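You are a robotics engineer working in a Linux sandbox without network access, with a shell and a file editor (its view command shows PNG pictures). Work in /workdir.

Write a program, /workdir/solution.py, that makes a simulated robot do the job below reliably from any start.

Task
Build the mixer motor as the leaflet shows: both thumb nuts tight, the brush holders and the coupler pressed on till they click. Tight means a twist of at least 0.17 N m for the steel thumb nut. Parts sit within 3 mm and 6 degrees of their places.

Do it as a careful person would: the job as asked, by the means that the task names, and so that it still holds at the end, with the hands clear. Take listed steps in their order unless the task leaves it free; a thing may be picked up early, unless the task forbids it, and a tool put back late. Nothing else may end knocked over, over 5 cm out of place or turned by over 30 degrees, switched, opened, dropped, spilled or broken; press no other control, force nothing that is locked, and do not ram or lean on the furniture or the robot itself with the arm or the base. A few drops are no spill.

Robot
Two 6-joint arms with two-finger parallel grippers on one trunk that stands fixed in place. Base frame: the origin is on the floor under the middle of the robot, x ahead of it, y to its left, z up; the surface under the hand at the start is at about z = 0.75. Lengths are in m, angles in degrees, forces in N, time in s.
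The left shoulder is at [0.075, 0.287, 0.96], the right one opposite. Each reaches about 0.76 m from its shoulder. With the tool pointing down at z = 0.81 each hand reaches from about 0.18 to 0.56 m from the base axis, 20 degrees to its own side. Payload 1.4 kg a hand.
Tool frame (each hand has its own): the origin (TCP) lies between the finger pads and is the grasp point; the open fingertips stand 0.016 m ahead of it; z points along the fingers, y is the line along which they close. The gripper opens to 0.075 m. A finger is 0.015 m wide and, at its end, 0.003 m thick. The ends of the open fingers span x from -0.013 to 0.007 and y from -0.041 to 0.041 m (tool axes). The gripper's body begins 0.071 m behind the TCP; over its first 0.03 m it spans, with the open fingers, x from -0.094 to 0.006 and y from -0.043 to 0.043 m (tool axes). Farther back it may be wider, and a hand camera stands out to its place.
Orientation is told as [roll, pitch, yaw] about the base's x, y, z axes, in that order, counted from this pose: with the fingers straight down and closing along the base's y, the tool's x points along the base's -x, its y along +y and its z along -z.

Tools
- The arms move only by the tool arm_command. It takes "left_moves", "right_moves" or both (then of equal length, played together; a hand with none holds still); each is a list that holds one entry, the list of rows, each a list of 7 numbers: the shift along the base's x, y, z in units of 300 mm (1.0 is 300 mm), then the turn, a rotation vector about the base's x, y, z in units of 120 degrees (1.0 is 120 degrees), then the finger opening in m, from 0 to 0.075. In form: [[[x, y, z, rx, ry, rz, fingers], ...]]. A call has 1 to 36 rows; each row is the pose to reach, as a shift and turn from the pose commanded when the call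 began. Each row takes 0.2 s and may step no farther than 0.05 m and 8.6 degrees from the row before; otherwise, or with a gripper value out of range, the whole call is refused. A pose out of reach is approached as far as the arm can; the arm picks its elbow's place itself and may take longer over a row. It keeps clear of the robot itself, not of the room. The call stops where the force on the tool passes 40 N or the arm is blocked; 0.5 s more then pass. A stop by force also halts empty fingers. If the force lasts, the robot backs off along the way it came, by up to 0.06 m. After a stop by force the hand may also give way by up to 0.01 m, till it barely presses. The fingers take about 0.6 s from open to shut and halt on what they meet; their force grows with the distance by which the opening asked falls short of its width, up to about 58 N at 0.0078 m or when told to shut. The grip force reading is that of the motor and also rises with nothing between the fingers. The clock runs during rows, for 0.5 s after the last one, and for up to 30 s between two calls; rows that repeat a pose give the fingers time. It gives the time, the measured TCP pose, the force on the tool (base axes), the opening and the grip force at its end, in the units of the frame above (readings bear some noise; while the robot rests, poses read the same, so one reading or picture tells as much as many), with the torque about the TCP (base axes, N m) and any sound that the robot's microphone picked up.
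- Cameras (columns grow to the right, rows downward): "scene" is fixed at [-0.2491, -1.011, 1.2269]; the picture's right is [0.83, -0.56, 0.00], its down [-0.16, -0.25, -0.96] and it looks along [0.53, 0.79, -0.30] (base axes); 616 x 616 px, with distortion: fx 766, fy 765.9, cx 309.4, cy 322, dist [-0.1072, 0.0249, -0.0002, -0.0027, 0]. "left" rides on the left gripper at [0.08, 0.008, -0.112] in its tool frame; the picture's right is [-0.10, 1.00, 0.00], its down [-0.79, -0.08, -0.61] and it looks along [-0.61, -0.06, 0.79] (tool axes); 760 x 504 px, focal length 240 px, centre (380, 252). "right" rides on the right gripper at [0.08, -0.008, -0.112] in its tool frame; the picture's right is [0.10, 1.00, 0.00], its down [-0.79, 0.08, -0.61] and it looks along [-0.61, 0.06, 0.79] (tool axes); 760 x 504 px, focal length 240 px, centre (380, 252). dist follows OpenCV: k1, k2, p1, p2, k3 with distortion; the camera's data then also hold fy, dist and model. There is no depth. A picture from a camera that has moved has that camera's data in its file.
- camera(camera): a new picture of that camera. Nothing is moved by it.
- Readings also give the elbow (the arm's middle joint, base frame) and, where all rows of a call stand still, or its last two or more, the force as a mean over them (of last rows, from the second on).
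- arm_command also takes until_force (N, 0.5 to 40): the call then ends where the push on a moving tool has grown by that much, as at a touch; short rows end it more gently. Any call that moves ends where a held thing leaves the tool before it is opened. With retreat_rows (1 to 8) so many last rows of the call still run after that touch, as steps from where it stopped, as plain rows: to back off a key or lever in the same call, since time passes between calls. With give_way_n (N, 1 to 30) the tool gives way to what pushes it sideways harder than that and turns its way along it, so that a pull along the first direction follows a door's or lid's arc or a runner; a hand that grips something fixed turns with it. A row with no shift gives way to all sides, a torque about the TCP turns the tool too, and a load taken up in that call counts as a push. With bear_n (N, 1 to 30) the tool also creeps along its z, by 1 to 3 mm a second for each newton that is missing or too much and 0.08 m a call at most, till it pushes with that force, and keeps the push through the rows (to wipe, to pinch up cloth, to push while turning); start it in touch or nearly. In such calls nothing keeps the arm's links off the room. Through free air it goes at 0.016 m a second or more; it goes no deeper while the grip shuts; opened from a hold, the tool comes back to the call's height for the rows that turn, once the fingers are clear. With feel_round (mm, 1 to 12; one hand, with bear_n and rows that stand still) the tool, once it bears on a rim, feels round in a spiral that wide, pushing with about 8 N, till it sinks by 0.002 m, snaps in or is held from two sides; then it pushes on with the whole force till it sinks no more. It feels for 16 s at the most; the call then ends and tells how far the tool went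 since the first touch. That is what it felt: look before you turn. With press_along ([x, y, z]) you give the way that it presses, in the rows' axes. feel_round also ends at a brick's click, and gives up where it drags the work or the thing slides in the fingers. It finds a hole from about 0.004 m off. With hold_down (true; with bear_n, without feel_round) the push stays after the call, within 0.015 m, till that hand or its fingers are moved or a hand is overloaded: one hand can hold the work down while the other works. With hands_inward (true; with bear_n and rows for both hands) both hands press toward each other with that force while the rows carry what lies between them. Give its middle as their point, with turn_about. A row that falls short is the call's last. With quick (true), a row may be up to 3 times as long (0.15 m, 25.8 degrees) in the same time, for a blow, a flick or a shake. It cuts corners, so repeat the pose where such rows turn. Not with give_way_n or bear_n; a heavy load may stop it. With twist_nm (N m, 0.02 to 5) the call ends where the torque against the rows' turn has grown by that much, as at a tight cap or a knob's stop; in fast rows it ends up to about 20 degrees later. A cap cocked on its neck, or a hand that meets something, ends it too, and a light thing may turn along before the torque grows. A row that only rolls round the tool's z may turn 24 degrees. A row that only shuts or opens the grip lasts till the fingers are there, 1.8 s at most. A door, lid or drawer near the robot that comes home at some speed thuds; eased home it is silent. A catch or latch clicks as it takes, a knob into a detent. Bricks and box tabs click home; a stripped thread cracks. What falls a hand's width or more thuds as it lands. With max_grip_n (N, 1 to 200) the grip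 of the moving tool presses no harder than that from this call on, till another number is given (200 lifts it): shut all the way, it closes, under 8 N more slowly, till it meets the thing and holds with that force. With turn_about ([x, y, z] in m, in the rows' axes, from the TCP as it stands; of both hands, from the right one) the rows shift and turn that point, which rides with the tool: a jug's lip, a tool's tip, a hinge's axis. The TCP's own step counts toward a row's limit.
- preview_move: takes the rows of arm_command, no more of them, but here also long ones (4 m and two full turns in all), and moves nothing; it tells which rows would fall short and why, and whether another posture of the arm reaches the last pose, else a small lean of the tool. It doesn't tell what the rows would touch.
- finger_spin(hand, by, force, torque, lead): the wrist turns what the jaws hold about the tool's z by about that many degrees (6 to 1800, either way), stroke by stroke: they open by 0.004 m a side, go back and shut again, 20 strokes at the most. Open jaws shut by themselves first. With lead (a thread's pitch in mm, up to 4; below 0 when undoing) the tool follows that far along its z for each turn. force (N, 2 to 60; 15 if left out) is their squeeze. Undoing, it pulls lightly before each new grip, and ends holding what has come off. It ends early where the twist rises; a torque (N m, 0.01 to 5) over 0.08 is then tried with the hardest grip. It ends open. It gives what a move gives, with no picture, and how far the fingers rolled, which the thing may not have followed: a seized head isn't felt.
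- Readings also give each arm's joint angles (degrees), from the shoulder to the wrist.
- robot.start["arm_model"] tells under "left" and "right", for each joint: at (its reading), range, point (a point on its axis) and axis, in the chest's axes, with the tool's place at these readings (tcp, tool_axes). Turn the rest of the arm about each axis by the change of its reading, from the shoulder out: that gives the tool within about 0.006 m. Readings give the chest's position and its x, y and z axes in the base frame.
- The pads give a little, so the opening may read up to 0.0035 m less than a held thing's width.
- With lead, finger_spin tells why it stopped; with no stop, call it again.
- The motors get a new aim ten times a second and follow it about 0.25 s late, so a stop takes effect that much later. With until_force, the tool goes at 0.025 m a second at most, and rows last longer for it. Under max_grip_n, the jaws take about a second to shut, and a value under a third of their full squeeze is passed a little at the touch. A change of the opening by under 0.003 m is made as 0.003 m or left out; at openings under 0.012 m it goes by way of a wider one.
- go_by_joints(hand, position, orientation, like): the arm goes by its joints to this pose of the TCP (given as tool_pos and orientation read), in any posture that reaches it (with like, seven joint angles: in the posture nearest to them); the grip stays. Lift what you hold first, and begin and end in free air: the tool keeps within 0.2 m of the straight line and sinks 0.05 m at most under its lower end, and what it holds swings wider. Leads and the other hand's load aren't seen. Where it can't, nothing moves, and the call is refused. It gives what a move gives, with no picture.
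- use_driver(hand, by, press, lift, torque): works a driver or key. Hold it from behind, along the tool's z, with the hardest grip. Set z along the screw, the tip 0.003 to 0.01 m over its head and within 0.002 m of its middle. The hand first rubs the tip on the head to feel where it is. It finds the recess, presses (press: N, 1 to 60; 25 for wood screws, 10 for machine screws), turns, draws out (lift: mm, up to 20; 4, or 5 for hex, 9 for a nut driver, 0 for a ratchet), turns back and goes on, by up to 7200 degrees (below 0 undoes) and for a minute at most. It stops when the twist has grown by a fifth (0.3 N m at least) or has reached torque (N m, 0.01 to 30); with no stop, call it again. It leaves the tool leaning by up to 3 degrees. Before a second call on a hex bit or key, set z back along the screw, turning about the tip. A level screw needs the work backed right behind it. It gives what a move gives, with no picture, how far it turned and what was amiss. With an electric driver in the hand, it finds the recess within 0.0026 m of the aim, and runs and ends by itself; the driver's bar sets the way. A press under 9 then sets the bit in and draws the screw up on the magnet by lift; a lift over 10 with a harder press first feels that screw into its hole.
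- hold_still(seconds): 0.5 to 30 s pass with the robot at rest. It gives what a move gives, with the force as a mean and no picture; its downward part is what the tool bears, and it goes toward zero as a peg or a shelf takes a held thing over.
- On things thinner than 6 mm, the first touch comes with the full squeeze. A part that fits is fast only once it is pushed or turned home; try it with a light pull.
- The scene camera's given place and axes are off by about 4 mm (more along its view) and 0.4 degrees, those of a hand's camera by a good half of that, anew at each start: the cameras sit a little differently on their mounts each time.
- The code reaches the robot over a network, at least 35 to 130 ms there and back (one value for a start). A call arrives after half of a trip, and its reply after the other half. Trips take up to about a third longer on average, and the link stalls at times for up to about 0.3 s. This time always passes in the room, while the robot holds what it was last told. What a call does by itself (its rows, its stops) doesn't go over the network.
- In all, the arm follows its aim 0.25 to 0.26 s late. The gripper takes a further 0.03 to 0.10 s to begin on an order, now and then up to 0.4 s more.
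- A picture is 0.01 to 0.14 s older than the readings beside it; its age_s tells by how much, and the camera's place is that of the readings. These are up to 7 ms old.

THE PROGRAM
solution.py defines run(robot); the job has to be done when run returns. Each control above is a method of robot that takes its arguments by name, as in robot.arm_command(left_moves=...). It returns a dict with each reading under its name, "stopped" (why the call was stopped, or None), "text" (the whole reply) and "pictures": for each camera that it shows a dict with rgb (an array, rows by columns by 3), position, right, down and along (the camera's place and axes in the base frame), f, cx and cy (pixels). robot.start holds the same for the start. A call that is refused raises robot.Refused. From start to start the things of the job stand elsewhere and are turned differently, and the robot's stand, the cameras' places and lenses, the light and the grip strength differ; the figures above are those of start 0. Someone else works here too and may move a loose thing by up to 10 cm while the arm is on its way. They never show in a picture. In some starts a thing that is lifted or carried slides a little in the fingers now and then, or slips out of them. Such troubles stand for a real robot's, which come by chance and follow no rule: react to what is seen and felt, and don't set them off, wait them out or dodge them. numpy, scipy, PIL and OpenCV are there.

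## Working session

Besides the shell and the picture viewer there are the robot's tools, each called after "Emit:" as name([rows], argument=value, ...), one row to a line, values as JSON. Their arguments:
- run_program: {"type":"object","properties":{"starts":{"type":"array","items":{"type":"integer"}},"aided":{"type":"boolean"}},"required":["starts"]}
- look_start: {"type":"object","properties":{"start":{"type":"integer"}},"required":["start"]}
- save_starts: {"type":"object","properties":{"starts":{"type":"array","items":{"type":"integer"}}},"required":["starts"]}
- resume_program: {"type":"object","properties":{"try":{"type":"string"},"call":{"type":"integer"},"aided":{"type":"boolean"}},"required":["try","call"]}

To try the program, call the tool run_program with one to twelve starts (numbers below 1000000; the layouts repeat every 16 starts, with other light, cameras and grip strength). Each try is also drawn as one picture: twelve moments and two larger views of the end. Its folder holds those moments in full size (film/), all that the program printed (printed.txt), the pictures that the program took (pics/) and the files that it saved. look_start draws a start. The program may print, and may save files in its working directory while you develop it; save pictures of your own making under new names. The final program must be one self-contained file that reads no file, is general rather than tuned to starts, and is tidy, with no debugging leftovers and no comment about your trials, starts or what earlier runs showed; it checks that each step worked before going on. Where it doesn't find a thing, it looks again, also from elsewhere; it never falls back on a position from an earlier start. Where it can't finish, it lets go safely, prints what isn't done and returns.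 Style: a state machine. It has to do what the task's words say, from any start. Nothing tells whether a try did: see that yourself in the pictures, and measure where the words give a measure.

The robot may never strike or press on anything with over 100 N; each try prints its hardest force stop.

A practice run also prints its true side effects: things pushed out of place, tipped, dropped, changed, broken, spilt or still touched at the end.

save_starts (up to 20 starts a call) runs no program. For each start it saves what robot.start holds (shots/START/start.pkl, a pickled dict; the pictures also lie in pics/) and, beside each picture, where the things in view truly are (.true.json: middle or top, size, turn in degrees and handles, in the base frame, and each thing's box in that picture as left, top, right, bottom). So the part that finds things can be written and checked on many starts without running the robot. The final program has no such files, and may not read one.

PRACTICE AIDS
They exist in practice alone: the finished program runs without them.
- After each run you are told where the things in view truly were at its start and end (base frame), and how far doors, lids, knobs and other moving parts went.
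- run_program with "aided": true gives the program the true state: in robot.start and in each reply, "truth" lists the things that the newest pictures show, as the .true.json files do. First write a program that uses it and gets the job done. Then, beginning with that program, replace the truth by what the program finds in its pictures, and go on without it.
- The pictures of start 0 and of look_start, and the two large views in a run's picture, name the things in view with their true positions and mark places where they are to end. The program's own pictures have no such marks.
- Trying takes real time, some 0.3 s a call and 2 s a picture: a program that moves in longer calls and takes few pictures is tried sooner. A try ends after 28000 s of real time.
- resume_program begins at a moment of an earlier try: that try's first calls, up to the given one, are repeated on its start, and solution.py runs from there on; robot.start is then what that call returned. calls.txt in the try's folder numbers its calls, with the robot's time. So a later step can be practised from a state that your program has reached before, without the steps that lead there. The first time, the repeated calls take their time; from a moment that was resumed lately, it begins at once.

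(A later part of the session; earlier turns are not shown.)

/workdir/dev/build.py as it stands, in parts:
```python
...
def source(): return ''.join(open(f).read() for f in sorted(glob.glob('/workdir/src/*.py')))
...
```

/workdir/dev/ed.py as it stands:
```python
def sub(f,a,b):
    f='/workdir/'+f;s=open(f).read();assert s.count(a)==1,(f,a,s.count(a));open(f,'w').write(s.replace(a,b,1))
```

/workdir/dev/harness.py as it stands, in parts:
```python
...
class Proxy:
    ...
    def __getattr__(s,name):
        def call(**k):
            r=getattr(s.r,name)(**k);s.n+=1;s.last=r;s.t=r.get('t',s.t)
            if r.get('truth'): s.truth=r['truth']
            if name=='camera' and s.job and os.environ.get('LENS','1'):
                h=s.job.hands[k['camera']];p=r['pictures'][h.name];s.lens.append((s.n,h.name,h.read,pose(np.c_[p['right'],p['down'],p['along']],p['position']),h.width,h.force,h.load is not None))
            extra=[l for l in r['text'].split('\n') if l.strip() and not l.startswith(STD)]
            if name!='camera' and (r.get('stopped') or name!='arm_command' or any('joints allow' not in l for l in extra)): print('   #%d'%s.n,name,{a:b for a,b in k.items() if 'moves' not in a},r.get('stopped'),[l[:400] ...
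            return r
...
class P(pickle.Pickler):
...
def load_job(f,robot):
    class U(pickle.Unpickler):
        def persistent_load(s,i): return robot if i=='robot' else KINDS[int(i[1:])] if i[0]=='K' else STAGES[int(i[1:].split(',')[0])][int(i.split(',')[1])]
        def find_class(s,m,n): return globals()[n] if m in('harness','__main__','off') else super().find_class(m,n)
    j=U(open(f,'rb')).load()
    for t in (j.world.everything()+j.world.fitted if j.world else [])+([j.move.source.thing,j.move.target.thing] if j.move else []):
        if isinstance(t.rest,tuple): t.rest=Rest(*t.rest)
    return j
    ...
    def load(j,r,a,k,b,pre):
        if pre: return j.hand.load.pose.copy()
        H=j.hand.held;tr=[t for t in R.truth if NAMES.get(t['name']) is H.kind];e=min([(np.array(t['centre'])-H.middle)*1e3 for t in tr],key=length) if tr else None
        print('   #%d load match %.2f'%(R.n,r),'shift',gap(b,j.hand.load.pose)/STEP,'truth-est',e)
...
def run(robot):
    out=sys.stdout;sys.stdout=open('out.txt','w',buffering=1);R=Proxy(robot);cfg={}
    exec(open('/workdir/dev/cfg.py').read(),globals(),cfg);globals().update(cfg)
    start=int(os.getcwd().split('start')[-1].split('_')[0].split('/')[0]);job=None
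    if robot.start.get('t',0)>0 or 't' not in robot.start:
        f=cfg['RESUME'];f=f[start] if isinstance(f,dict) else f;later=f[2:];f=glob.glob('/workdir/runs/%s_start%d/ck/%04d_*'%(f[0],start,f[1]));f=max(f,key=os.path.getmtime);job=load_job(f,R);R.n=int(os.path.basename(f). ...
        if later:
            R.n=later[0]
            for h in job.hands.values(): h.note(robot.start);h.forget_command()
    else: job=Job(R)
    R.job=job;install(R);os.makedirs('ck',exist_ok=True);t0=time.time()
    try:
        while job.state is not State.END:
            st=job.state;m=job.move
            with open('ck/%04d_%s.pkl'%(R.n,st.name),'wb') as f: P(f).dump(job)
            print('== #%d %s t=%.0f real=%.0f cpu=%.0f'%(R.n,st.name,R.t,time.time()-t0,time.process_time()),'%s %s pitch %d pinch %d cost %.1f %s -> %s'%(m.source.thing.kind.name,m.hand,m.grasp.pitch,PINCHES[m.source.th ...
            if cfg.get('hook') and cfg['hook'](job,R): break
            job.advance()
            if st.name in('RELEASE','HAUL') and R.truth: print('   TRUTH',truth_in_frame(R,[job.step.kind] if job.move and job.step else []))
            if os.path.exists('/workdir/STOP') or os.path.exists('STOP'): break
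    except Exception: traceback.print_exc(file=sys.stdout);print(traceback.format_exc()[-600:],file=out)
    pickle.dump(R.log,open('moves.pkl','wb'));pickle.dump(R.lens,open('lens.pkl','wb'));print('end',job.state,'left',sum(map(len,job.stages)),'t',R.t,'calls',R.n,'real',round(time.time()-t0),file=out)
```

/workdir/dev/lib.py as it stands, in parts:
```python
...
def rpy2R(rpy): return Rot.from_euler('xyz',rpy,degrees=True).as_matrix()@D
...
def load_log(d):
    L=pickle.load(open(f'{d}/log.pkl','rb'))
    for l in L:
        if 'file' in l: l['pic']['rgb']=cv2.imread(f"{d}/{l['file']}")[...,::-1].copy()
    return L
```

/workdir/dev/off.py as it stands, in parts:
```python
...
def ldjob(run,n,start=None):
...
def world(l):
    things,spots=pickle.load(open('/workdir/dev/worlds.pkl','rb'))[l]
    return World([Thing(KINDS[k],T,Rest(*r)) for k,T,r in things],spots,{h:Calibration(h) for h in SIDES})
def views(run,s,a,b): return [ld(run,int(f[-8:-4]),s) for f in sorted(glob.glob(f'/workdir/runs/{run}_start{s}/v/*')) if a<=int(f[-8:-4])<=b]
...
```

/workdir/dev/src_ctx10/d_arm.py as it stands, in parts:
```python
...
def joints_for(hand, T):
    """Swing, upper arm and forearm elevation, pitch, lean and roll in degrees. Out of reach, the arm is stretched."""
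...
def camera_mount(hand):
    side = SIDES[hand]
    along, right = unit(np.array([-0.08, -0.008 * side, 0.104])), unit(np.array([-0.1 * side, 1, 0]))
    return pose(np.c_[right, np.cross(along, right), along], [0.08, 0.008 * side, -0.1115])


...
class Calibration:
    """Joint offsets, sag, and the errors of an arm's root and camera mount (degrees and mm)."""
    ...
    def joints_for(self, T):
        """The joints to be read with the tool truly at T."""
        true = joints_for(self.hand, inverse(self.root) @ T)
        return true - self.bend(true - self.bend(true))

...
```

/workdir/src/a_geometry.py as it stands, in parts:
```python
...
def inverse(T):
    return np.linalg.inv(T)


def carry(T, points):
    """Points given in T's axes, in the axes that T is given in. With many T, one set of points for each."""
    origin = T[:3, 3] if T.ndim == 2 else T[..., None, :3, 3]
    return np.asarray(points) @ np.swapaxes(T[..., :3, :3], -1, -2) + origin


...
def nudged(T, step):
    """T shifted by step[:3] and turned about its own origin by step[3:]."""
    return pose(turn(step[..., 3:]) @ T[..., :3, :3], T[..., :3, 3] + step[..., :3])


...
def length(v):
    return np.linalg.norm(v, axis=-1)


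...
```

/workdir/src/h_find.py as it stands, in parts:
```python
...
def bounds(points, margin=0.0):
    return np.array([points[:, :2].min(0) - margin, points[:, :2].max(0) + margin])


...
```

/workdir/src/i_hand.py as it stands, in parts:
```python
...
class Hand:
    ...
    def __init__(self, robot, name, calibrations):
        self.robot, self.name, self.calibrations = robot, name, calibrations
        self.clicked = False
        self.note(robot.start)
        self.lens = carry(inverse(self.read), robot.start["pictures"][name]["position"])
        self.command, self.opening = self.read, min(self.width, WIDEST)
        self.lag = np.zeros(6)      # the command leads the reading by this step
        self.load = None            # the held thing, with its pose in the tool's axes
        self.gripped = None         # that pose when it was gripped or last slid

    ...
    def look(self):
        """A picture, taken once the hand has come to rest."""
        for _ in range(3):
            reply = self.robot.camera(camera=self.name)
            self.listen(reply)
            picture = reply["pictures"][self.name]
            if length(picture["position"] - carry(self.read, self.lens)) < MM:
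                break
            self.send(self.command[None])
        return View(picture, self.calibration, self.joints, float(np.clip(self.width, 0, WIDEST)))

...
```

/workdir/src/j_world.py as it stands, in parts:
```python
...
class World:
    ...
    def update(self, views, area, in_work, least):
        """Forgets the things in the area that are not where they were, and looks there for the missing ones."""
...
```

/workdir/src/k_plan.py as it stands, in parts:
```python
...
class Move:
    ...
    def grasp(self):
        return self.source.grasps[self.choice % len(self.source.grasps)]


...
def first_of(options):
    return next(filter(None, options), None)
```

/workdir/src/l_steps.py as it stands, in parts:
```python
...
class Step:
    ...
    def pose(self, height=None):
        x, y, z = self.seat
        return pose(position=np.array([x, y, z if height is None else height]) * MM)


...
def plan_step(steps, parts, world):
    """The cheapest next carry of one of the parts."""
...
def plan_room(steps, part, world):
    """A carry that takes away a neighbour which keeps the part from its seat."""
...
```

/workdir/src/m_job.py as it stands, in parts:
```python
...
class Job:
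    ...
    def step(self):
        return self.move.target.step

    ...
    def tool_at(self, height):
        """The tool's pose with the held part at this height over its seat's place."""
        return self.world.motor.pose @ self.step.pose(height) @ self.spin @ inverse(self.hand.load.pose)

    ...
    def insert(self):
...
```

```bash
cd /workdir && grep -n "def mkview" -A10 dev/off.py; grep -n "def load_log" -A14 dev/lib.py; grep -n "def shot" -A16 dev/lib.py; ls runs/008_start*/gt.pkl; cd dev && python3 - <<'E'
from off import *
L=lib.load_log('/workdir/runs/008_start1')
print(L[3].keys()); print({k:v for k,v in L[3].items() if k not in('rgb','truth','png')})
E
```

```text
12:def mkview(l,cal):
13-    h=l['cam'];T=pose(lib.rpy2R(l['read'][h+'_orientation']),l['read'][h+'_tool_pos']);v=View(l['pic'],cal[h],joints_for(h,T),l['read'][h+'_width']);v.tag=l['tag'];v.truth=l['truth'];return v
14-def survey(s,cached=True):
15-    dn=f'/workdir/runs/008_start{s}' if isinstance(s,int) else s;L=lib.load_log(dn);cal={h:Calibration(h) for h in SIDES}
16-    V=[mkview(l,cal) for l in L if l['tag']=='survey'];f=dn+'/cal.pkl'
17-    if cached and os.path.exists(f):
18-        vals,cams,spots=pickle.load(open(f,'rb'));cal={h:Calibration(h,vals[h]) for h in SIDES}
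19-        for v,c in zip(V,cams): v.camera=c;v.mount=cal[v.hand].mount
20-    else:
21-        spots,eq=calibrate_by_spots(V,cal);F=search([k for k in KINDS for i in range(k.count)],V,[]);calibrate_by_things(V,cal,F,eq);print('found',len(F));pickle.dump(({h:c.values for h,c in cal.items()},[v.camera for v in V],spots),open(f,'wb'))
22-    tr={(t['name'],tuple(t['centre'])):t for l in L for t in l['truth'] or [] if t['name'] in NAMES}
109:def load_log(d):
110-    L=pickle.load(open(f'{d}/log.pkl','rb'))
111-    for l in L:
112-        if 'file' in l: l['pic']['rgb']=cv2.imread(f"{d}/{l['file']}")[...,::-1].copy()
113-    return L
runs/008_start1/gt.pkl
runs/008_start12/gt.pkl
runs/008_start13/gt.pkl
runs/008_start14/gt.pkl
runs/008_start15/gt.pkl
runs/008_start4/gt.pkl
runs/008_start7/gt.pkl
dict_keys(['cam', 'tag', 'pic', 'truth', 'read', 'cmd', 'file'])
{'cam': 'left', 'tag': 'survey', 'pic': {'position': array([0.4 , 0.53, 1.04]), 'right': array([0.99, 0.16, 0.01]), 'down': array([ 0.11, -0.73,  0.68]), 'along': array([ 0.12, -0.67, -0.73]), 'f': 240.1, 'cx': 380.0, 'cy': 252.0, 'age_s': 0.046, 'rgb': array([[[144, 127, 113],
        [137, 121, 105],
        [137, 123, 108],
        ...,
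        [ 78,  55,  36],
        [ 78,  56,  37],
        [ 79,  58,  39]],

       [[146, 128, 111],
        [141, 123, 107],
        [142, 124, 110],
        ...,
        [ 78,  54,  38],
        [ 71,  49,  34],
        [ 68,  50,  31]],

       [[146, 129, 111],
        [143, 126, 108],
        [144, 126, 109],
        ...,
        [ 83,  59,  44],
        [ 73,  52,  37],
        [ 70,  52,  33]],

       ...,

       [[ 60,  60,  55],
        [ 57,  56,  53],
        [ 55,  54,  52],
        ...,
        [189, 175, 155],
        [167, 154, 138],
        [175, 164, 149]],

       [[ 61,  61,  57],
        [ 59,  60,  56],
        [ 57,  57,  55],
        ...,
        [196, 185, 163],
        [195, 181, 164],
        [183, 169, 154]],

       [[ 62,  61,  58],
        [ 59,  58,  55],
        [ 60,  57,  56],
        ...,
        [197, 182, 163],
        [196, 180, 164],
        [195, 184, 165]]], shape=(504, 760, 3), dtype=uint8)}, 'read': {'stopped': None, 't': 10.4, 'left_tool_pos': [0.4192, 0.4396, 0.9309], 'left_orientation': [0.0, -5.0, -75.1], 'left_wrist_force': [-1.7, -0.3, -0.9], 'left_torque': [-0.03, 0.0, -0.01], 'left_width': 0.03, 'left_finger_force': 0.0, 'left_joint angles': [-16.9, 25.2, 0.0, 84.1, 70.8, 85.0, -92.0], 'left_elbow': [0.1871, 0.3381, 1.1993], 'right_tool_pos': [0.2391, -0.4496, 0.9993], 'right_orientation': [0.0, 0.2, -29.8], 'right_wrist_force': [0.5, 0.2, 0.1], 'right_torque': [0.04, -0.01, 0.0], 'right_width': 0.0749, 'right_finger_force': 0.1, 'right_joint angles': [-38.2, 1.3, 0.0, 99.0, 79.9, 90.1, -8.4], 'right_elbow': [0.08, -0.316, 1.2241], 'chest position': [0.0001, -0.0, 0.9601], 'chest axes': [[1.0, 0.0, 0.0], [0.0, 1.0, 0.0], [0.0, 0.0, 1.0]], 'arm_model': {'left': {'at': [40.4, 9.63, 0.0, 86.36, 83.94, 90.14, 40.28], 'range':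 [[-148.0, 173.0], [-88.0, 118.0], [0.0, 0.0], [2.0, 175.0], [-88.0, 88.0], [2.0, 178.0], [-118.0, 118.0]], 'point': [[0.06, 0.3, -0.0409], [0.0752, 0.287, 0.0], [0.0752, 0.287, 0.0], [0.1088, 0.2584, 0.2603], [0.2992, 0.0964, 0.2944], [0.3293, 0.0708, 0.2204], [0.2993, 0.0964, 0.1851]], 'axis': [[0.0, 0.0, -1.0], [0.6481, 0.7616, 0.0], [0.0, 0.0, 0.0], [0.6481, 0.7616, 0.0], [0.6481, 0.7616, 0.0], [0.7616, -0.6481, 0.0013], [-0.0026, -0.001, 1.0]], 'slides': [False, False, False, False, False, False, False], 'tcp': [0.2557, 0.0967, 0.054], 'tool_axes': [[-1.0, 0.002, -0.0026], [0.002, 1.0, 0.0011], [0.0026, 0.001, -1.0]]}, 'right': {'at': [-30.77, 4.91, 0.0, 92.36, 82.21, 90.76, -30.88], 'range': [[-148.0, 173.0], [-88.0, 118.0], [0.0, 0.0], [2.0, 175.0], [-88.0, 88.0], [2.0, 178.0], [-118.0, 118.0]], 'point': [[0.06, -0.3, -0.0409], [0.0772, -0.3102, 0.0], [0.0772, -0.3102, 0.0], [0.0966, -0.3218, 0.263], [0.3119, -0.45, 0.2916], [0.3464, -0.4706, 0.2179], [0.3125, -0.4509, 0.1823]], 'axis': [[0.0, 0.0, 1.0], [0.5116, 0.8592, 0.0], [0.0, 0.0, 0.0], [0.5116, 0.8592, 0.0], [0.5116, 0.8592, 0.0], [-0.8592, 0.5116, -0.0092], [0.0012, -0.016, -0.9999]], 'slides': [False, False, False, False, False, False, False], 'tcp': [0.2687, -0.4531, 0.0512], 'tool_axes': [[-1.0, -0.0017, -0.0011], [-0.0017, 0.9999, -0.0161], [0.0012, -0.016, -0.9999]]}}, "left joints allow a turn about the tool's z of": [20.0, -220.0], "right joints allow a turn about the tool's z of": [130.0, -110.0]}, 'cmd': {'left': array([[-0.26,  0.97,  0.02,  0.42],
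       [ 0.96,  0.26, -0.08,  0.44],
       [-0.09,  0.  , -1.  ,  0.93],
       [ 0.  ,  0.  ,  0.  ,  1.  ]]), 'right': array([[-0.87,  0.5 ,  0.  ,  0.24],
       [ 0.5 ,  0.87,  0.  , -0.45],
       [ 0.  ,  0.  , -1.  ,  1.  ],
       [ 0.  ,  0.  ,  0.  ,  1.  ]])}, 'file': 'p4.png'}
```

```bash
cd /workdir/dev && cat > t24.py <<'E'
from off import *
import off
from scipy.optimize import least_squares
def fitcal(h,J,C):
    def f(x):
        c=Calibration(h,x);return np.r_[(gap(c.tool_at(J)@c.mount,C)/STEP/VIEW_SLACK).ravel(),(x-Calibration.USUAL)/Calibration.SPREAD/3]
    x=least_squares(f,Calibration.USUAL.copy()).x;c=Calibration(h,x);return (gap(c.tool_at(J)@c.mount,C)/STEP)
for s in (1,12,13,14,15,4,7):
    dn=f'/workdir/runs/008_start{s}';L=[l for l in lib.load_log(dn) if l['cam']!='scene'];G=pickle.load(open(dn+'/gt.pkl','rb'))
    for h in SIDES:
        I=[i for i,l in enumerate(L) if l['cam']==h and G['cnt'][i]>40]
        if len(I)<10: continue
        R=np.array([pose(lib.rpy2R(L[i]['read'][h+'_orientation']),L[i]['read'][h+'_tool_pos']) for i in I])
        P=np.array([pose(np.c_[L[i]['pic']['right'],L[i]['pic']['down'],L[i]['pic']['along']],L[i]['pic']['position']) for i in I])
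        C=np.array([G['cams'][i] for i in I]);M=camera_mount(h);rel=inverse(R)@P;M=nudged(M,gap(M,rel).mean(0))
        R2=P@inverse(M)
        print(s,h,len(I),'diff',(gap(R,R2)/STEP).std(0),'read',fitcal(h,joints_for(h,R),C).std(0),'cam',fitcal(h,joints_for(h,R2),C).std(0))
E
python3 t24.py
```

```text
1 left 16 diff [0.29 0.31 0.23 0.03 0.04 0.02] read [0.27 0.58 0.49 0.06 0.08 0.1 ] cam [0.3  0.55 0.55 0.06 0.08 0.09]
1 right 14 diff [0.48 0.46 0.18 0.03 0.04 0.03] read [1.28 0.76 0.65 0.06 0.09 0.09] cam [1.23 0.79 0.63 0.06 0.09 0.09]
12 left 17 diff [0.48 0.44 0.23 0.05 0.05 0.05] read [0.41 0.62 0.25 0.05 0.06 0.15] cam [0.31 0.45 0.26 0.05 0.05 0.14]
12 right 14 diff [0.41 0.48 0.18 0.03 0.03 0.04] read [0.48 0.56 0.38 0.09 0.1  0.08] cam [0.45 0.47 0.36 0.09 0.09 0.07]
13 left 16 diff [0.22 0.4  0.18 0.03 0.03 0.03] read [0.44 0.42 0.35 0.06 0.07 0.13] cam [0.35 0.43 0.28 0.06 0.07 0.13]
14 left 20 diff [0.2  0.24 0.13 0.02 0.03 0.04] read [0.35 0.54 0.28 0.05 0.05 0.13] cam [0.36 0.55 0.23 0.04 0.03 0.11]
14 right 16 diff [0.25 0.37 0.22 0.03 0.06 0.05] read [0.52 0.57 0.39 0.04 0.06 0.12] cam [0.44 0.7  0.28 0.03 0.05 0.13]
15 left 17 diff [0.34 0.33 0.16 0.02 0.03 0.03] read [0.32 0.52 0.29 0.06 0.05 0.11] cam [0.31 0.55 0.28 0.05 0.05 0.1 ]
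15 right 12 diff [0.38 0.34 0.24 0.03 0.02 0.03] read [0.4  0.37 0.34 0.07 0.07 0.12] cam [0.45 0.41 0.37 0.06 0.06 0.11]
4 left 19 diff [0.37 0.3  0.19 0.04 0.05 0.05] read [0.45 0.51 0.2  0.05 0.07 0.12] cam [0.45 0.53 0.2  0.04 0.05 0.11]
4 right 16 diff [0.47 0.37 0.17 0.03 0.04 0.03] read [0.53 0.81 0.37 0.08 0.09 0.1 ] cam [0.58 0.86 0.4  0.07 0.09 0.11]
7 left 16 diff [0.2  0.36 0.15 0.04 0.04 0.04] read [0.36 0.48 0.23 0.06 0.05 0.11] cam [0.3  0.43 0.22 0.06 0.05 0.1 ]
```

```bash
cd /workdir/dev && python3 - <<'E'
from off import *
for s in range(80,88):
    dn=f'/workdir/runs/038_start{s}';L=pickle.load(open(dn+'/lens.pkl','rb'));j=ldjob(f'038_start{s}',0) if 0 else None
    import glob,harness
    f=sorted(glob.glob(dn+'/ck/*'))[0];j=harness.load_job(f,None)
    for h in SIDES:
        d=np.array([(carry(inverse(e[2]),e[3][:3,3])-j.hands[h].lens)*1e3 for e in L if e[1]==h])
        print(s,h,len(d),j.hands[h].lens*1e3,'median',np.median(d,0),'>1 %.2f >1.5 %.2f >2 %.2f'%tuple((length(d)>x).mean() for x in (1,1.5,2)))
E
```

```text
80 left 19 [  79.01    7.78 -111.9 ] median [0.09 0.17 0.13] >1 0.05 >1.5 0.00 >2 0.00
80 right 50 [  79.5    -8.52 -110.95] median [ 0.43  0.9  -0.17] >1 0.56 >1.5 0.00 >2 0.00
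81 left 16 [  79.83    8.01 -112.31] median [0.   0.12 0.36] >1 0.06 >1.5 0.00 >2 0.00
81 right 161 [  79.11   -7.41 -111.2 ] median [-0.05 -0.35  0.02] >1 0.14 >1.5 0.00 >2 0.00
82 left 15 [  79.52    8.33 -112.04] median [ 0.04 -0.08  0.09] >1 0.00 >1.5 0.00 >2 0.00
82 right 43 [  79.22   -7.35 -110.91] median [ 0.35 -0.97 -0.11] >1 0.53 >1.5 0.02 >2 0.00
83 left 41 [  78.99    8.61 -111.55] median [ 1.1  -0.7  -0.17] >1 0.73 >1.5 0.34 >2 0.00
83 right 39 [  78.51   -7.85 -110.74] median [ 0.65 -0.52 -0.02] >1 0.56 >1.5 0.18 >2 0.13
84 left 25 [  80.1     7.91 -112.08] median [-0.19  0.05  0.13] >1 0.12 >1.5 0.00 >2 0.00
84 right 150 [  79.53   -7.05 -111.13] median [ 0.24 -0.25 -0.03] >1 0.15 >1.5 0.04 >2 0.00
85 left 64 [  79.82    7.01 -111.98] median [-0.97  0.74  0.16] >1 0.86 >1.5 0.27 >2 0.00
85 right 31 [  80.3    -8.06 -110.78] median [-0.49  0.88 -0.19] >1 0.71 >1.5 0.19 >2 0.19
86 left 50 [  79.81    6.96 -111.96] median [-0.68  0.75  0.02] >1 0.68 >1.5 0.26 >2 0.00
86 right 162 [  80.22   -7.81 -110.74] median [ 0.31  0.13 -0.18] >1 0.25 >1.5 0.06 >2 0.00
87 left 20 [  80.13    7.17 -112.25] median [-0.25  0.24  0.44] >1 0.60 >1.5 0.05 >2 0.00
87 right 52 [  80.31   -7.39 -110.66] median [-0.9  -0.36 -0.42] >1 0.81 >1.5 0.38 >2 0.02
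```

```bash
cd /workdir && python3 - <<'E'
import sys; sys.path.insert(0,'dev')
from ed import sub
sub('src/i_hand.py','''        self.lens = carry(inverse(self.read), robot.start["pictures"][name]["position"])
''','')
sub('src/i_hand.py','''            if length(picture["position"] - carry(self.read, self.lens)) < MM:''','''            if length(picture["position"] - (self.read @ camera_mount(self.name))[:3, 3]) < 2.2 * MM:''')
sub('dev/harness.py',"if name=='camera' and s.job and os.environ.get('LENS','1'):","if name=='camera' and s.job and os.environ.get('LENS'):")
E
cat dev/off.py | sed -n 1,80p; ls runs/037_start85/ck | tail -22 | tr '\n' ' '; ls runs/037_start84/ck | tail -30 | tr '\n' ' '
```

```text
import sys,os,time; sys.path.insert(0,'/workdir/dev')
os.environ['OMP_NUM_THREADS']='1';os.environ['OPENBLAS_NUM_THREADS']='1'
import lib,build,pickle; build.load(globals())
np.set_printoptions(suppress=True,precision=2,linewidth=200);cv2.setNumThreads(1)
NAMES={'motor frame':FRAME,'ball bearing':BEARING,'long brass pillar':BRASS,'short blue pillar':BLUE,'stator':STATOR,'armature':ARMATURE,'bearing bridge':BRIDGE,'cooling fan':FAN,'brush holder':HOLDER,'steel thumb nut':NUT,'black coupler':COUPLER,'peg board':BOARD}
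def true_thing(t):
    k=NAMES[t['name']];R=about('z',t['yaw'])
    if k is HOLDER and t['tilt']>45: R=R@about('y',-90)
    T=pose(R,np.array(t['centre'])-R@k.middle);rest=Rest(0,8 if T[2,3]>.755 else 0)
    if k is HOLDER and t['tilt']>45: T=T@pose(about('z',180));rest=k.rests[0]
    return Thing(k,T,rest)
def mkview(l,cal):
    h=l['cam'];T=pose(lib.rpy2R(l['read'][h+'_orientation']),l['read'][h+'_tool_pos']);v=View(l['pic'],cal[h],joints_for(h,T),l['read'][h+'_width']);v.tag=l['tag'];v.truth=l['truth'];return v
def survey(s,cached=True):
    dn=f'/workdir/runs/008_start{s}' if isinstance(s,int) else s;L=lib.load_log(dn);cal={h:Calibration(h) for h in SIDES}
    V=[mkview(l,cal) for l in L if l['tag']=='survey'];f=dn+'/cal.pkl'
    if cached and os.path.exists(f):
        vals,cams,spots=pickle.load(open(f,'rb'));cal={h:Calibration(h,vals[h]) for h in SIDES}
        for v,c in zip(V,cams): v.camera=c;v.mount=cal[v.hand].mount
    else:
        spots,eq=calibrate_by_spots(V,cal);F=search([k for k in KINDS for i in range(k.count)],V,[]);calibrate_by_things(V,cal,F,eq);print('found',len(F));pickle.dump(({h:c.values for h,c in cal.items()},[v.camera for v in V],spots),open(f,'wb'))
    tr={(t['name'],tuple(t['centre'])):t for l in L for t in l['truth'] or [] if t['name'] in NAMES}
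    return L,V,cal,spots,[true_thing(t) for t in tr.values()]
def draw(v,things,c,half=.04,n=300,others=()):
    p=dict(rgb=v.rgb,f=v.focal,cx=v.centre[0]+.5,cy=v.centre[1]+.5);c=np.asarray(c);im=lib.look_at(p,c,half,n,v.camera)
    z=unit(c-v.eye);ex=unit(np.cross(z,UP));ey=np.cross(z,ex)
    for t in things:
        X=carry(t.pose,t.kind.shape.outline(carry(inverse(t.pose),v.eye))[0]);X=X[~v.behind(X,[o for o in list(things)+list(others) if o is not t])];d=X-v.eye;d=d/(d@z)[:,None]*length(c-v.eye)
        for u in np.c_[d@ex,d@ey]/half*n/2+n/2: cv2.circle(im,tuple((u*16).astype(int)),12,(0,255,0),-1,16,4)
    return im
STARTS=(1,4,7,12,13,14,15)
import glob
def ld(run,n,start=None):
    d=glob.glob('/workdir/runs/%s_start%s'%(run,'*' if start is None else start))[0];p=pickle.load(open(d+'/v/%04d.pkl'%n,'rb'))
    v=View(dict(rgb=cv2.imdecode(p['png'],1),f=p['f'],cx=380,cy=252),Calibration(p['hand'],p['cal']),p['joints'],p['opening']);v.truth=p['truth'];v.n=n;return v
def ldjob(run,n,start=None):
    d=glob.glob('/workdir/runs/%s_start%s'%(run,'*' if start is None else start))[0]
    f=max((f for f in glob.glob(d+'/ck/*') if int(os.path.basename(f)[:4])<=n),key=os.path.getmtime)
    class U(pickle.Unpickler):
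        def persistent_load(s,i): return None if i=='robot' else KINDS[int(i[1:])] if i[0]=='K' else STAGES[int(i[1:].split(',')[0])][int(i.split(',')[1])]
        def find_class(s,m,n): return globals()[n] if m in('harness','__main__','off') else super().find_class(m,n)
    j=U(open(f,'rb')).load()
    for t in (j.world.everything()+j.world.fitted if j.world else [])+([j.move.source.thing,j.move.target.thing] if j.move else []):
        if isinstance(t.rest,tuple): t.rest=Rest(*t.rest)
    return j
def save(f,ims,cols=3):
    ims=list(ims);ims+=[np.zeros_like(ims[0])]*(-len(ims)%cols)
    cv2.imwrite(f,np.vstack([np.hstack(ims[i:i+cols]) for i in range(0,len(ims),cols)]))
def topview(W,extra=(),S=1000):
    im=np.full((int(.75*S),int(1.3*S),3),255,np.uint8);px=lambda p:(int((.65-p[1])*S),int((.85-p[0])*S))
    for x in np.arange(.1,.85,.1): cv2.line(im,px((x,-.65)),px((x,.65)),(225,225,225));cv2.putText(im,'%.1f'%x,px((x,.64)),0,.4,0)
    for y in np.arange(-.6,.65,.1): cv2.line(im,px((.1,y)),px((.85,y)),(225,225,225));cv2.putText(im,'%.1f'%y,px((.11,y)),0,.4,0)
    C=W.cloud()
    for p in C[np.argsort(C[:,2])]: cv2.circle(im,px(p),1,tuple(int(c) for c in cv2.applyColorMap(np.uint8([[np.clip((p[2]-.75)/.15*255,0,255)]]),cv2.COLORMAP_JET)[0,0]),-1)
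    for t in W.things: cv2.putText(im,t.kind.name[:5],px(t.middle+[.015,-.012,0]),0,.4,0)
    for P in extra:
        for p in P: cv2.circle(im,px(p),2,(255,0,255),-1)
    return im
class Rb: start={f'{h}_{k}':v for h in SIDES for k,v in dict(orientation=[0,0,0],tool_pos=[.3,SIDES[h]*.3,1],width=.07,wrist_force=[0,0,0],torque=[0,0,0]).items()}|dict(pictures={h:dict(position=np.zeros(3)) for h in SIDES})
def world(l):
    things,spots=pickle.load(open('/workdir/dev/worlds.pkl','rb'))[l]
    return World([Thing(KINDS[k],T,Rest(*r)) for k,T,r in things],spots,{h:Calibration(h) for h in SIDES})
def views(run,s,a,b): return [ld(run,int(f[-8:-4]),s) for f in sorted(glob.glob(f'/workdir/runs/{run}_start{s}/v/*')) if a<=int(f[-8:-4])<=b]
def resurvey(run,s):
    V=[ld(run,int(f[-8:-4]),s) for f in sorted(glob.glob(f'/workdir/runs/{run}_start{s}/v/*'))[:24]];cal={h:Calibration(h) for h in SIDES}
    spots,eq=calibrate_by_spots(V,cal);tr={(t['name'],tuple(t['centre'])):t for v in V for t in v.truth or [] if t['name'] in NAMES}
    return V,cal,spots,eq,[true_thing(t) for t in tr.values()]
0832_PLAN.pkl 0832_RECOVER.pkl 0847_FIND.pkl 0847_PLAN.pkl 0847_RECOVER.pkl 0949_FIND.pkl 0949_PLAN.pkl 0949_RECOVER.pkl 0964_FIND.pkl 0964_PLAN.pkl 0964_RECOVER.pkl 0979_FIND.pkl 0979_PLAN.pkl 0979_RECOVER.pkl 0994_FIND.pkl 0994_PLAN.pkl 0994_RECOVER.pkl 1089_FIND.pkl 1089_PLAN.pkl 1089_RECOVER.pkl 1099_FINISH.pkl 1099_PLAN.pkl 0469_PLAN.pkl 0477_RECOVER.pkl 0479_FIND.pkl 0494_PICK.pkl 0494_PLAN.pkl 0502_RECOVER.pkl 0504_FIND.pkl 0572_PICK.pkl 0572_PLAN.pkl 0582_RECOVER.pkl 0584_FIND.pkl 0594_PICK.pkl 0594_PLAN.pkl 0602_RECOVER.pkl 0604_FIND.pkl 0621_PICK.pkl 0621_PLAN.pkl 0630_RECOVER.pkl 0632_FIND.pkl 0647_PICK.pkl 0647_PLAN.pkl 0655_RECOVER.pkl 0657_FIND.pkl 0723_PICK.pkl 0723_PLAN.pkl 0732_RECOVER.pkl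 0734_FIND.pkl 0744_PICK.pkl 0744_PLAN.pkl 0752_FINISH.pkl 
```

```bash
cd /workdir && grep -n "^==\|Setback\|UPDATE\|truth \[" runs/037_start85/out.txt | sed -n '/#6[6-9][0-9]/,$p' | cut -c1-260 | head -24; grep -n "^==\|Setback\|UPDATE\|truth \[" runs/037_start84/out.txt | sed -n '/#1[7-9][0-9]/,$p' | cut -c1-300 | head -16; cat src/j_world.py
```

```text
340:   #695 UPDATE lost [] found [('armature', array([ 0.52, -0.07,  0.77]), (90, 17))] missing []
341:      truth []
342:== #695 PLAN t=766 real=820 cpu=53 
343:Setback in PLAN: no grasp brings the armature to its place
344:== #695 RECOVER t=766 real=824 cpu=57 
345:== #695 FIND t=766 real=824 cpu=57 
346:   #705 UPDATE lost [] found [] missing []
347:      truth []
348:== #705 PLAN t=788 real=838 cpu=57 
349:Setback in PLAN: no grasp brings the armature to its place
350:== #705 RECOVER t=788 real=841 cpu=61 
351:== #705 FIND t=788 real=841 cpu=61 
354:   #725 UPDATE lost [] found [] missing []
355:      truth []
362:   #805 UPDATE lost [] found [] missing []
363:      truth []
364:== #805 PLAN t=902 real=940 cpu=63 
365:Setback in PLAN: no grasp brings the armature to its place
366:== #805 RECOVER t=902 real=943 cpu=66 
367:== #805 FIND t=902 real=943 cpu=66 
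369:   #820 UPDATE lost [] found [] missing []
370:      truth []
371:== #820 PLAN t=923 real=963 cpu=67 
372:Setback in PLAN: no grasp brings the armature to its place
87:== #174 PLAN t=261 real=272 cpu=28 
88:== #174 PICK t=261 real=276 cpu=32 brush holder right pitch 0 pinch 0 cost 0.9 (array([0.39, 0.04, 0.76]), (0, 0)) -> (0, -28, 21)
91:Setback in PICK: the brush holder is not where it was
92:== #183 RECOVER t=277 real=287 cpu=32 
93:== #183 FIND t=277 real=287 cpu=32 
94:   #195 UPDATE lost [] found [] missing ['brush holder']
95:      truth [('brush holder', [0.408, 0.104, 0.762], 55)]
100:   #264 UPDATE lost [] found [('brush holder', array([0.61, 0.53, 0.76]), (0, 0))] missing []
101:      truth [('brush holder', [0.408, 0.104, 0.762], 55)]
102:== #264 PLAN t=382 real=388 cpu=38 
103:== #264 PICK t=382 real=390 cpu=40 brush holder right pitch 20 pinch 3 cost 17.9 (array([ 0.6 , -0.11,  0.76]), (90, 7.9)) -> (array([0.39, 0.04, 0.76]), (90, 7.9))
109:== #272 BRING t=397 real=398 cpu=40 
110:== #273 SET_DOWN t=400 real=401 cpu=40 
114:== #282 PLAN t=407 real=408 cpu=41 
115:== #282 PICK t=407 real=410 cpu=43 brush holder right pitch 56 pinch 1 cost 11.8 (array([0.39, 0.04, 0.76]), (90, 7.9)) -> (array([ 0.55, -0.14,  0.76]), (0, 0))
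122:== #294 BRING t=422 real=421 cpu=43 


# ---------------------------------------------------------------- the room as the robot knows it

FAR = 0.03      # clearances are measured up to this
WRIST = box_corners(-84, -4, 40, -280, -200)


def robot_cloud():
    """Points on the robot's own shelf, arm bases and mast, with the distance that it keeps from them."""
    shelf = [(x, y, 0.858) for x in spaced(0.08, 0.172, 0.02) for y in spaced(-0.445, 0.445, 0.012)]
    front = [(0.172, y, z) for z in (0.797, 0.812, 0.827, 0.842) for y in spaced(-0.445, 0.445, 0.012)]
    posts = [(*spot, z) for at in ((0.06, 0.3), (0.06, -0.3), (0, 0))
             for spot in ring(0.05, 10, at) for z in spaced(0.86, 1.1, 0.025)]
    return np.array(shelf + front + posts)


def leaning_plane(spots):
    """x = a + b * y + c * height of the leaflet's face, and the spots on it."""
    terms = np.c_[np.ones(len(spots)), spots[:, 1], spots[:, 2] - BENCH]
    samples = np.random.default_rng(0).integers(len(spots), size=(300, 3))
    planes = (np.linalg.pinv(terms[samples]) @ spots[samples, :1])[..., 0]
    on_plane = np.abs(planes @ terms.T - spots[:, 0]) < 4 * MM
    on_plane = on_plane[np.argmax(on_plane.sum(1) * (np.abs(planes[:, 1]) < 0.6) * (np.abs(planes[:, 2]) < 1))]
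    return np.linalg.lstsq(terms[on_plane], spots[on_plane, 0], rcond=None)[0], on_plane


def clutter_clouds(spots, things):
    """Points on whatever else stands on the bench, and on a guard line that carries on the leaflet's foot."""
    skins = np.vstack([thing.skin for thing in things])
    spots = spots[((spots > [0.2, -0.8, BENCH + 0.012]) & (spots < [0.95, 0.8, BENCH + 0.4])).all(1)]
    spots = spots[cKDTree(skins[:, :2]).query(spots[:, :2])[0] > 0.02]
    clouds, guard = [robot_cloud()], np.zeros((0, 3))
    if len(spots) > 40:
        (a, b, c), on_plane = leaning_plane(spots)
        low, high = np.percentile(spots[on_plane, 1], [1, 99]) + [-0.04, 0.04]
        y, z = (grid.ravel() for grid in np.meshgrid(spaced(low, high, 0.012), spaced(0, 0.35, 0.012)))
        clouds.append(np.c_[a + b * y + c * z, y, BENCH + z])
        y, z = (grid.ravel() for grid in np.meshgrid(spaced(-0.6, 0.6, 0.015), spaced(0, 0.11, 0.015)))
        guard = np.c_[a + b * y + 0.02, y, BENCH + z][(y > high) | (z < 0.03)]
        spots = spots[~on_plane & (spots[:, 0] < a + b * spots[:, 1] + 0.06)]
    backed = cKDTree(spots).query(spots, 3)[0][:, -1] < 0.03
    clouds += [spaced(spot * [1, 1, 0] + BENCH * UP, spot, 0.012) for spot in spots[backed]]
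    return np.vstack(clouds), guard


class Bulk:
    """The gripper, with what it holds, as convex pieces in the tool's axes."""

    def __init__(self, opening, load=None):
        pieces = gripper_pieces(opening) + CAMERA + [WRIST] + ([load.skin] if load else [])
        solids = gripper_solids(round(opening / MM))
        solids = solids + [half_spaces(piece) for piece in pieces[len(solids):]]
        self.planes = np.vstack(solids).astype(np.float32)
        self.firsts = np.cumsum([0] + [len(planes) for planes in solids[:-1]])
        self.corners = np.vstack(pieces)
        self.box = self.corners.min(0) - FAR, self.corners.max(0) + FAR

    def clearance(self, tools, cloud):
        """For each tool pose, the distance to the nearest point of the cloud."""
        corners, result = carry(tools, self.corners), np.full(len(tools), FAR)
        cloud = cloud[((cloud > corners.min((0, 1)) - FAR) & (cloud < corners.max((0, 1)) + FAR)).all(1)]
        for i, T in enumerate(tools):
            local = (cloud - T[:3, 3]) @ T[:3, :3]
            local = local[((local > self.box[0]) & (local < self.box[1])).all(1)].astype(np.float32)
            if len(local):
                outside = np.maximum.reduceat(self.planes[:, :3] @ local.T + self.planes[:, 3:], self.firsts)
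                result[i] = min(result[i], outside.min())
        return result

    def height(self, tools, behind=np.inf):
        """How far the lowest corner is above the bench; only those with the tool's z under behind count."""
        return (tools[..., 2, :3] @ self.corners[self.corners[:, 2] < behind].T).min(-1) + tools[..., 2, 3] - BENCH


class World:
    """The loose parts, the motor as far as it is built, and what else is in the way."""

    def __init__(self, things, spots, arms):
        self.arms = arms        # each hand's calibration
        self.shunned = []       # tool poses at which something has gone wrong
        self.things = [thing for thing in things if thing.kind is not FRAME]
        self.motor = next(thing for thing in things if thing.kind is FRAME)
        self.fitted = []        # things with their poses in the frame's axes
        self.clutter, self.guard = clutter_clouds(spots, things)
        ground = np.vstack([thing.skin[:, :2] for thing in things])
        self.area, self.outline = bounds(ground), half_spaces(ground)

    def inland(self, spots):
        """How far spots lie within the stretch that is surely bench, as things lay on it."""
        return -(spots @ self.outline[:, :2].T + self.outline[:, 2]).max(-1)

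    def is_near(self, thing):
        """Whether a part may have been moved or have rolled this far. What lies beyond belongs to other work."""
        return self.inland(thing.middle[:2]) > -0.14

    def everything(self, *without):
        return [thing for thing in self.things + [self.motor] if thing not in without]

    def cloud(self, *without):
        return np.vstack([thing.skin for thing in self.everything(*without)] + [self.clutter, self.guard])

    def drop_guard(self, thing):
        """Gives up the guard line near a thing that cannot be had otherwise. Tells whether any of it was there."""
        near = length(self.guard[:, :2] - thing.middle[:2]) < 0.14
        self.guard = self.guard[~near]
        return near.any()

    def add_fitted(self, part):
        self.fitted.append(part)
        shape = Shape(2.5).join(FRAME.shape, np.eye(4))
        for part in self.fitted:
            shape.join(part.kind.shape, part.pose)
        self.motor.kind = Kind("motor", shape, STUD_TOP, period=180)

    def missing(self, in_work=()):
        """The kind of each thing whose place is not known."""
        return lacking([thing.kind for thing in self.things + self.fitted] + [FRAME, *in_work])

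    def update(self, views, area, in_work, least):
        """Forgets the things in the area that are not where they were, and looks there for the missing ones."""
        for thing in (thing for thing in self.everything() if within(thing.middle, area)):
            others, before = self.everything(thing), thing.pose
            near = [view for view in views if length(view.eye - thing.middle) < 0.32]
            if len(sightings(thing, near, others)) > 1 and relocate(thing, near, others) < (FAINT + least) / 2:
                thing.pose = before
                if thing is self.motor:
                    self.find_motor(views, area)
                else:
                    self.things.remove(thing)
        for thing in search(self.missing(in_work), views, self.everything(), area, True, least, self.is_near):
            self.things.append(thing)
            self.clutter = self.clutter[length(self.clutter[:, :2] - thing.middle[:2]) > thing.kind.radius + 0.005]

    def find_motor(self, views, area):
        for frame in search([FRAME], views, [], area):
            yaw = heading(self.motor.pose) + wrap(heading(frame.pose) - heading(self.motor.pose), 180)
            self.motor.pose = FRAME.resting(frame.rest, yaw, frame.middle[:2])

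    def free_spots(self, thing, reserved, count=24):
        """Well-spread places on the bench with the most room for the thing and the fingers."""
        spots = spots_in(self.area, 0.012)
        spots = spots[self.inland(spots) > thing.kind.radius - 0.01]
        room = cKDTree(np.vstack([self.cloud(thing)[:, :2], *reserved])).query(spots)[0]
        room = np.minimum(room - max(thing.kind.radius + 0.006, 0.032), 0.032) - 0.005 * np.abs(spots[:, 1])
        chosen = []
        while len(chosen) < count and room.max() > 0:
            chosen.append(spots[np.argmax(room)])
            room[length(spots - chosen[-1]) < 0.05] = 0
        return chosen


def spots_in(area, step):
    return np.stack(np.meshgrid(*(spaced(a, b, step) for a, b in np.transpose(area))), -1).reshape(-1, 2)


def raised(hand, q, height):
    """A posture near q with the tool at least this high, drawn in as far as the reach demands."""
    T = chain(hand, q)[0]
    inward = -about("z", q[0])[:, 0] * np.arange(0, 0.3, 0.01)[:, None]
    position = T[:3, 3] + max(0, height - T[2, 3]) * UP + inward
    eased = tool_axes(q[0], np.clip(q[3], 5, 35), q[4] / 2) @ about("z", -q[5])
    postures = joints_for(hand, np.stack([pose(R, position) for R in (T[:3, :3], eased)], 1).reshape(-1, 4, 4))
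    detour = np.add.outer(length(inward), [0, 0.04]).ravel()
    return postures[np.argmin(detour + 0.1 * np.maximum(5 - joint_room(postures), 0))]


def route(arm, start, end, cloud, bulk):
    """Postures by which the arm gets from one posture to another with room to spare, going no higher than it must."""
    hand, heights = arm.hand, (0.83, 0.87, 0.91, 0.95, 1.0)
    plans = [[]] + [[raised(hand, start, z), raised(hand, end, z)] for z in heights]
    plans += [[raised(hand, start, a), raised(hand, (start + end) / 2, 1.02), raised(hand, end, b)]
              for a in heights[::2] for b in heights[::2]]
    best = -np.inf, None
    for plan in plans:
        postures = [start] + plan + [end]
        tools = arm.tool_at(np.vstack([start] + [swing(hand, a, b, 0.015) for a, b in zip(postures, postures[1:])]))
        room = np.minimum(bulk.clearance(tools, cloud), bulk.height(tools))
        gone = np.r_[0, np.cumsum(length(np.diff(tools[:, :3, 3], axis=0)))]
        needed = np.minimum(0.024, np.minimum(room[0] + 0.15 * gone, room[-1] + 0.15 * (gone[-1] - gone)))
        best = max(best, ((room - needed).min(), postures[1:]), key=lambda pair: pair[0])
        if best[0] > -2 * MM:
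            break
    if best[0] < -0.016:
        raise Setback(f"the {hand} hand has no free way")
    return best[1]
```

```bash
cd /workdir/dev && cat > t26.py <<'E'
from off import *
def desc(m): return m and '%s %s pitch %d pinch %d cost %.1f %s -> %s'%(m.source.thing.kind.name,m.hand,m.grasp.pitch,PINCHES[m.source.thing.kind].index(m.grasp.pinch),m.cost,(m.source.thing.middle,m.source.thing.rest),m.target.step.seat if m.target.step else (m.target.thing.middle,m.target.thing.rest,m.target.thing.pose[:3,2]))
def chainplan(j,n=5):
    W=j.world;steps=j.stages[0]
    for k in range(n):
        t0=time.time();parts=[t for t in W.things if t.kind is steps[0].kind];m=plan_step(steps,parts,W) or first_of(plan_room(steps,p,W) for p in parts)
        print('  ',desc(m),'%.1fs'%(time.time()-t0))
        if not m or m.target.step: break
        W.things.remove(m.source.thing);W.things.append(replace(m.target.thing,pose=m.target.thing.settled))
if __name__=='__main__':
    j=ldjob('037',695,85);print(j.state,[(t.kind.name,t.middle,t.rest) for t in j.world.things if t.kind is ARMATURE],j.world.motor.middle)
    chainplan(j)
    j=ldjob('037',183,84);V=views('037',84,184,195);j.world.update(V,bounds(j.doubt[None],.15),[],FOUND);print([(t.kind.name,t.middle,t.rest) for t in j.world.things if t.kind is HOLDER])
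    j.world.things=[t for t in j.world.things if t.kind is not HOLDER or t.rest.tip==55]
    chainplan(j)
E
python3 t26.py
```

```text
State.FIND [('armature', array([ 0.52, -0.07,  0.77]), Rest(tip=90, lift=17, spin=0))] [0.45 0.14 0.8 ]
   armature right pitch 12 pinch 2 cost 10.7 (array([ 0.52, -0.07,  0.77]), Rest(tip=90, lift=17, spin=0)) -> (array([ 0.45, -0.19,  0.77]), Rest(tip=90, lift=17.3, spin=0), array([0., 1., 0.])) 0.8s
   armature left pitch -44 pinch 0 cost 5.3 (array([ 0.45, -0.19,  0.77]), Rest(tip=90, lift=17.3, spin=0)) -> (0, 0, 18) 0.5s
[('brush holder', array([ 0.6 , -0.11,  0.76]), Rest(tip=90, lift=7.9, spin=0)), ('brush holder', array([0.41, 0.1 , 0.76]), Rest(tip=55, lift=5.3, spin=90))]
   brush holder left pitch -20 pinch 0 cost 7.2 (array([0.41, 0.1 , 0.76]), Rest(tip=55, lift=5.3, spin=90)) -> (array([ 0.43, -0.01,  0.76]), Rest(tip=0, lift=0, spin=0), array([-0.08,  0.04,  1.  ])) 0.9s
   brush holder right pitch 0 pinch 0 cost 0.9 (array([ 0.43, -0.01,  0.76]), Rest(tip=0, lift=0, spin=0)) -> (0, -28, 21) 0.1s
```

```bash
cd /workdir && cat solution.py dev/cfg.py && rm -f STOP && cp -r src dev/src_ctx13 && python3 dev/build.py --help 2>&1 | head -3; cat dev/build.py; cat solution.py | head -3
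```

```text
import sys; sys.path.insert(0,'/workdir/dev')
from harness import run
def hook(job,R): return R.t>2600
import glob,sys
def source(): return ''.join(open(f).read() for f in sorted(glob.glob('/workdir/src/*.py')))
def load(ns):
    for f in sorted(glob.glob('/workdir/src/*.py')): exec(compile(open(f).read(),f,'exec'),ns)
if __name__=='__main__': open('/workdir/solution.py','w').write(source())
"""Builds the mixer motor as its leaflet shows.

The hand cameras look round the bench, which calibrates the arms and finds the parts by their edges. A state machine
```

```bash
cd /workdir && printf "import sys; sys.path.insert(0,'/workdir/dev')\nfrom harness import run\n" > dev/stub.py && cp dev/stub.py solution.py
```

```text
(no output)
```

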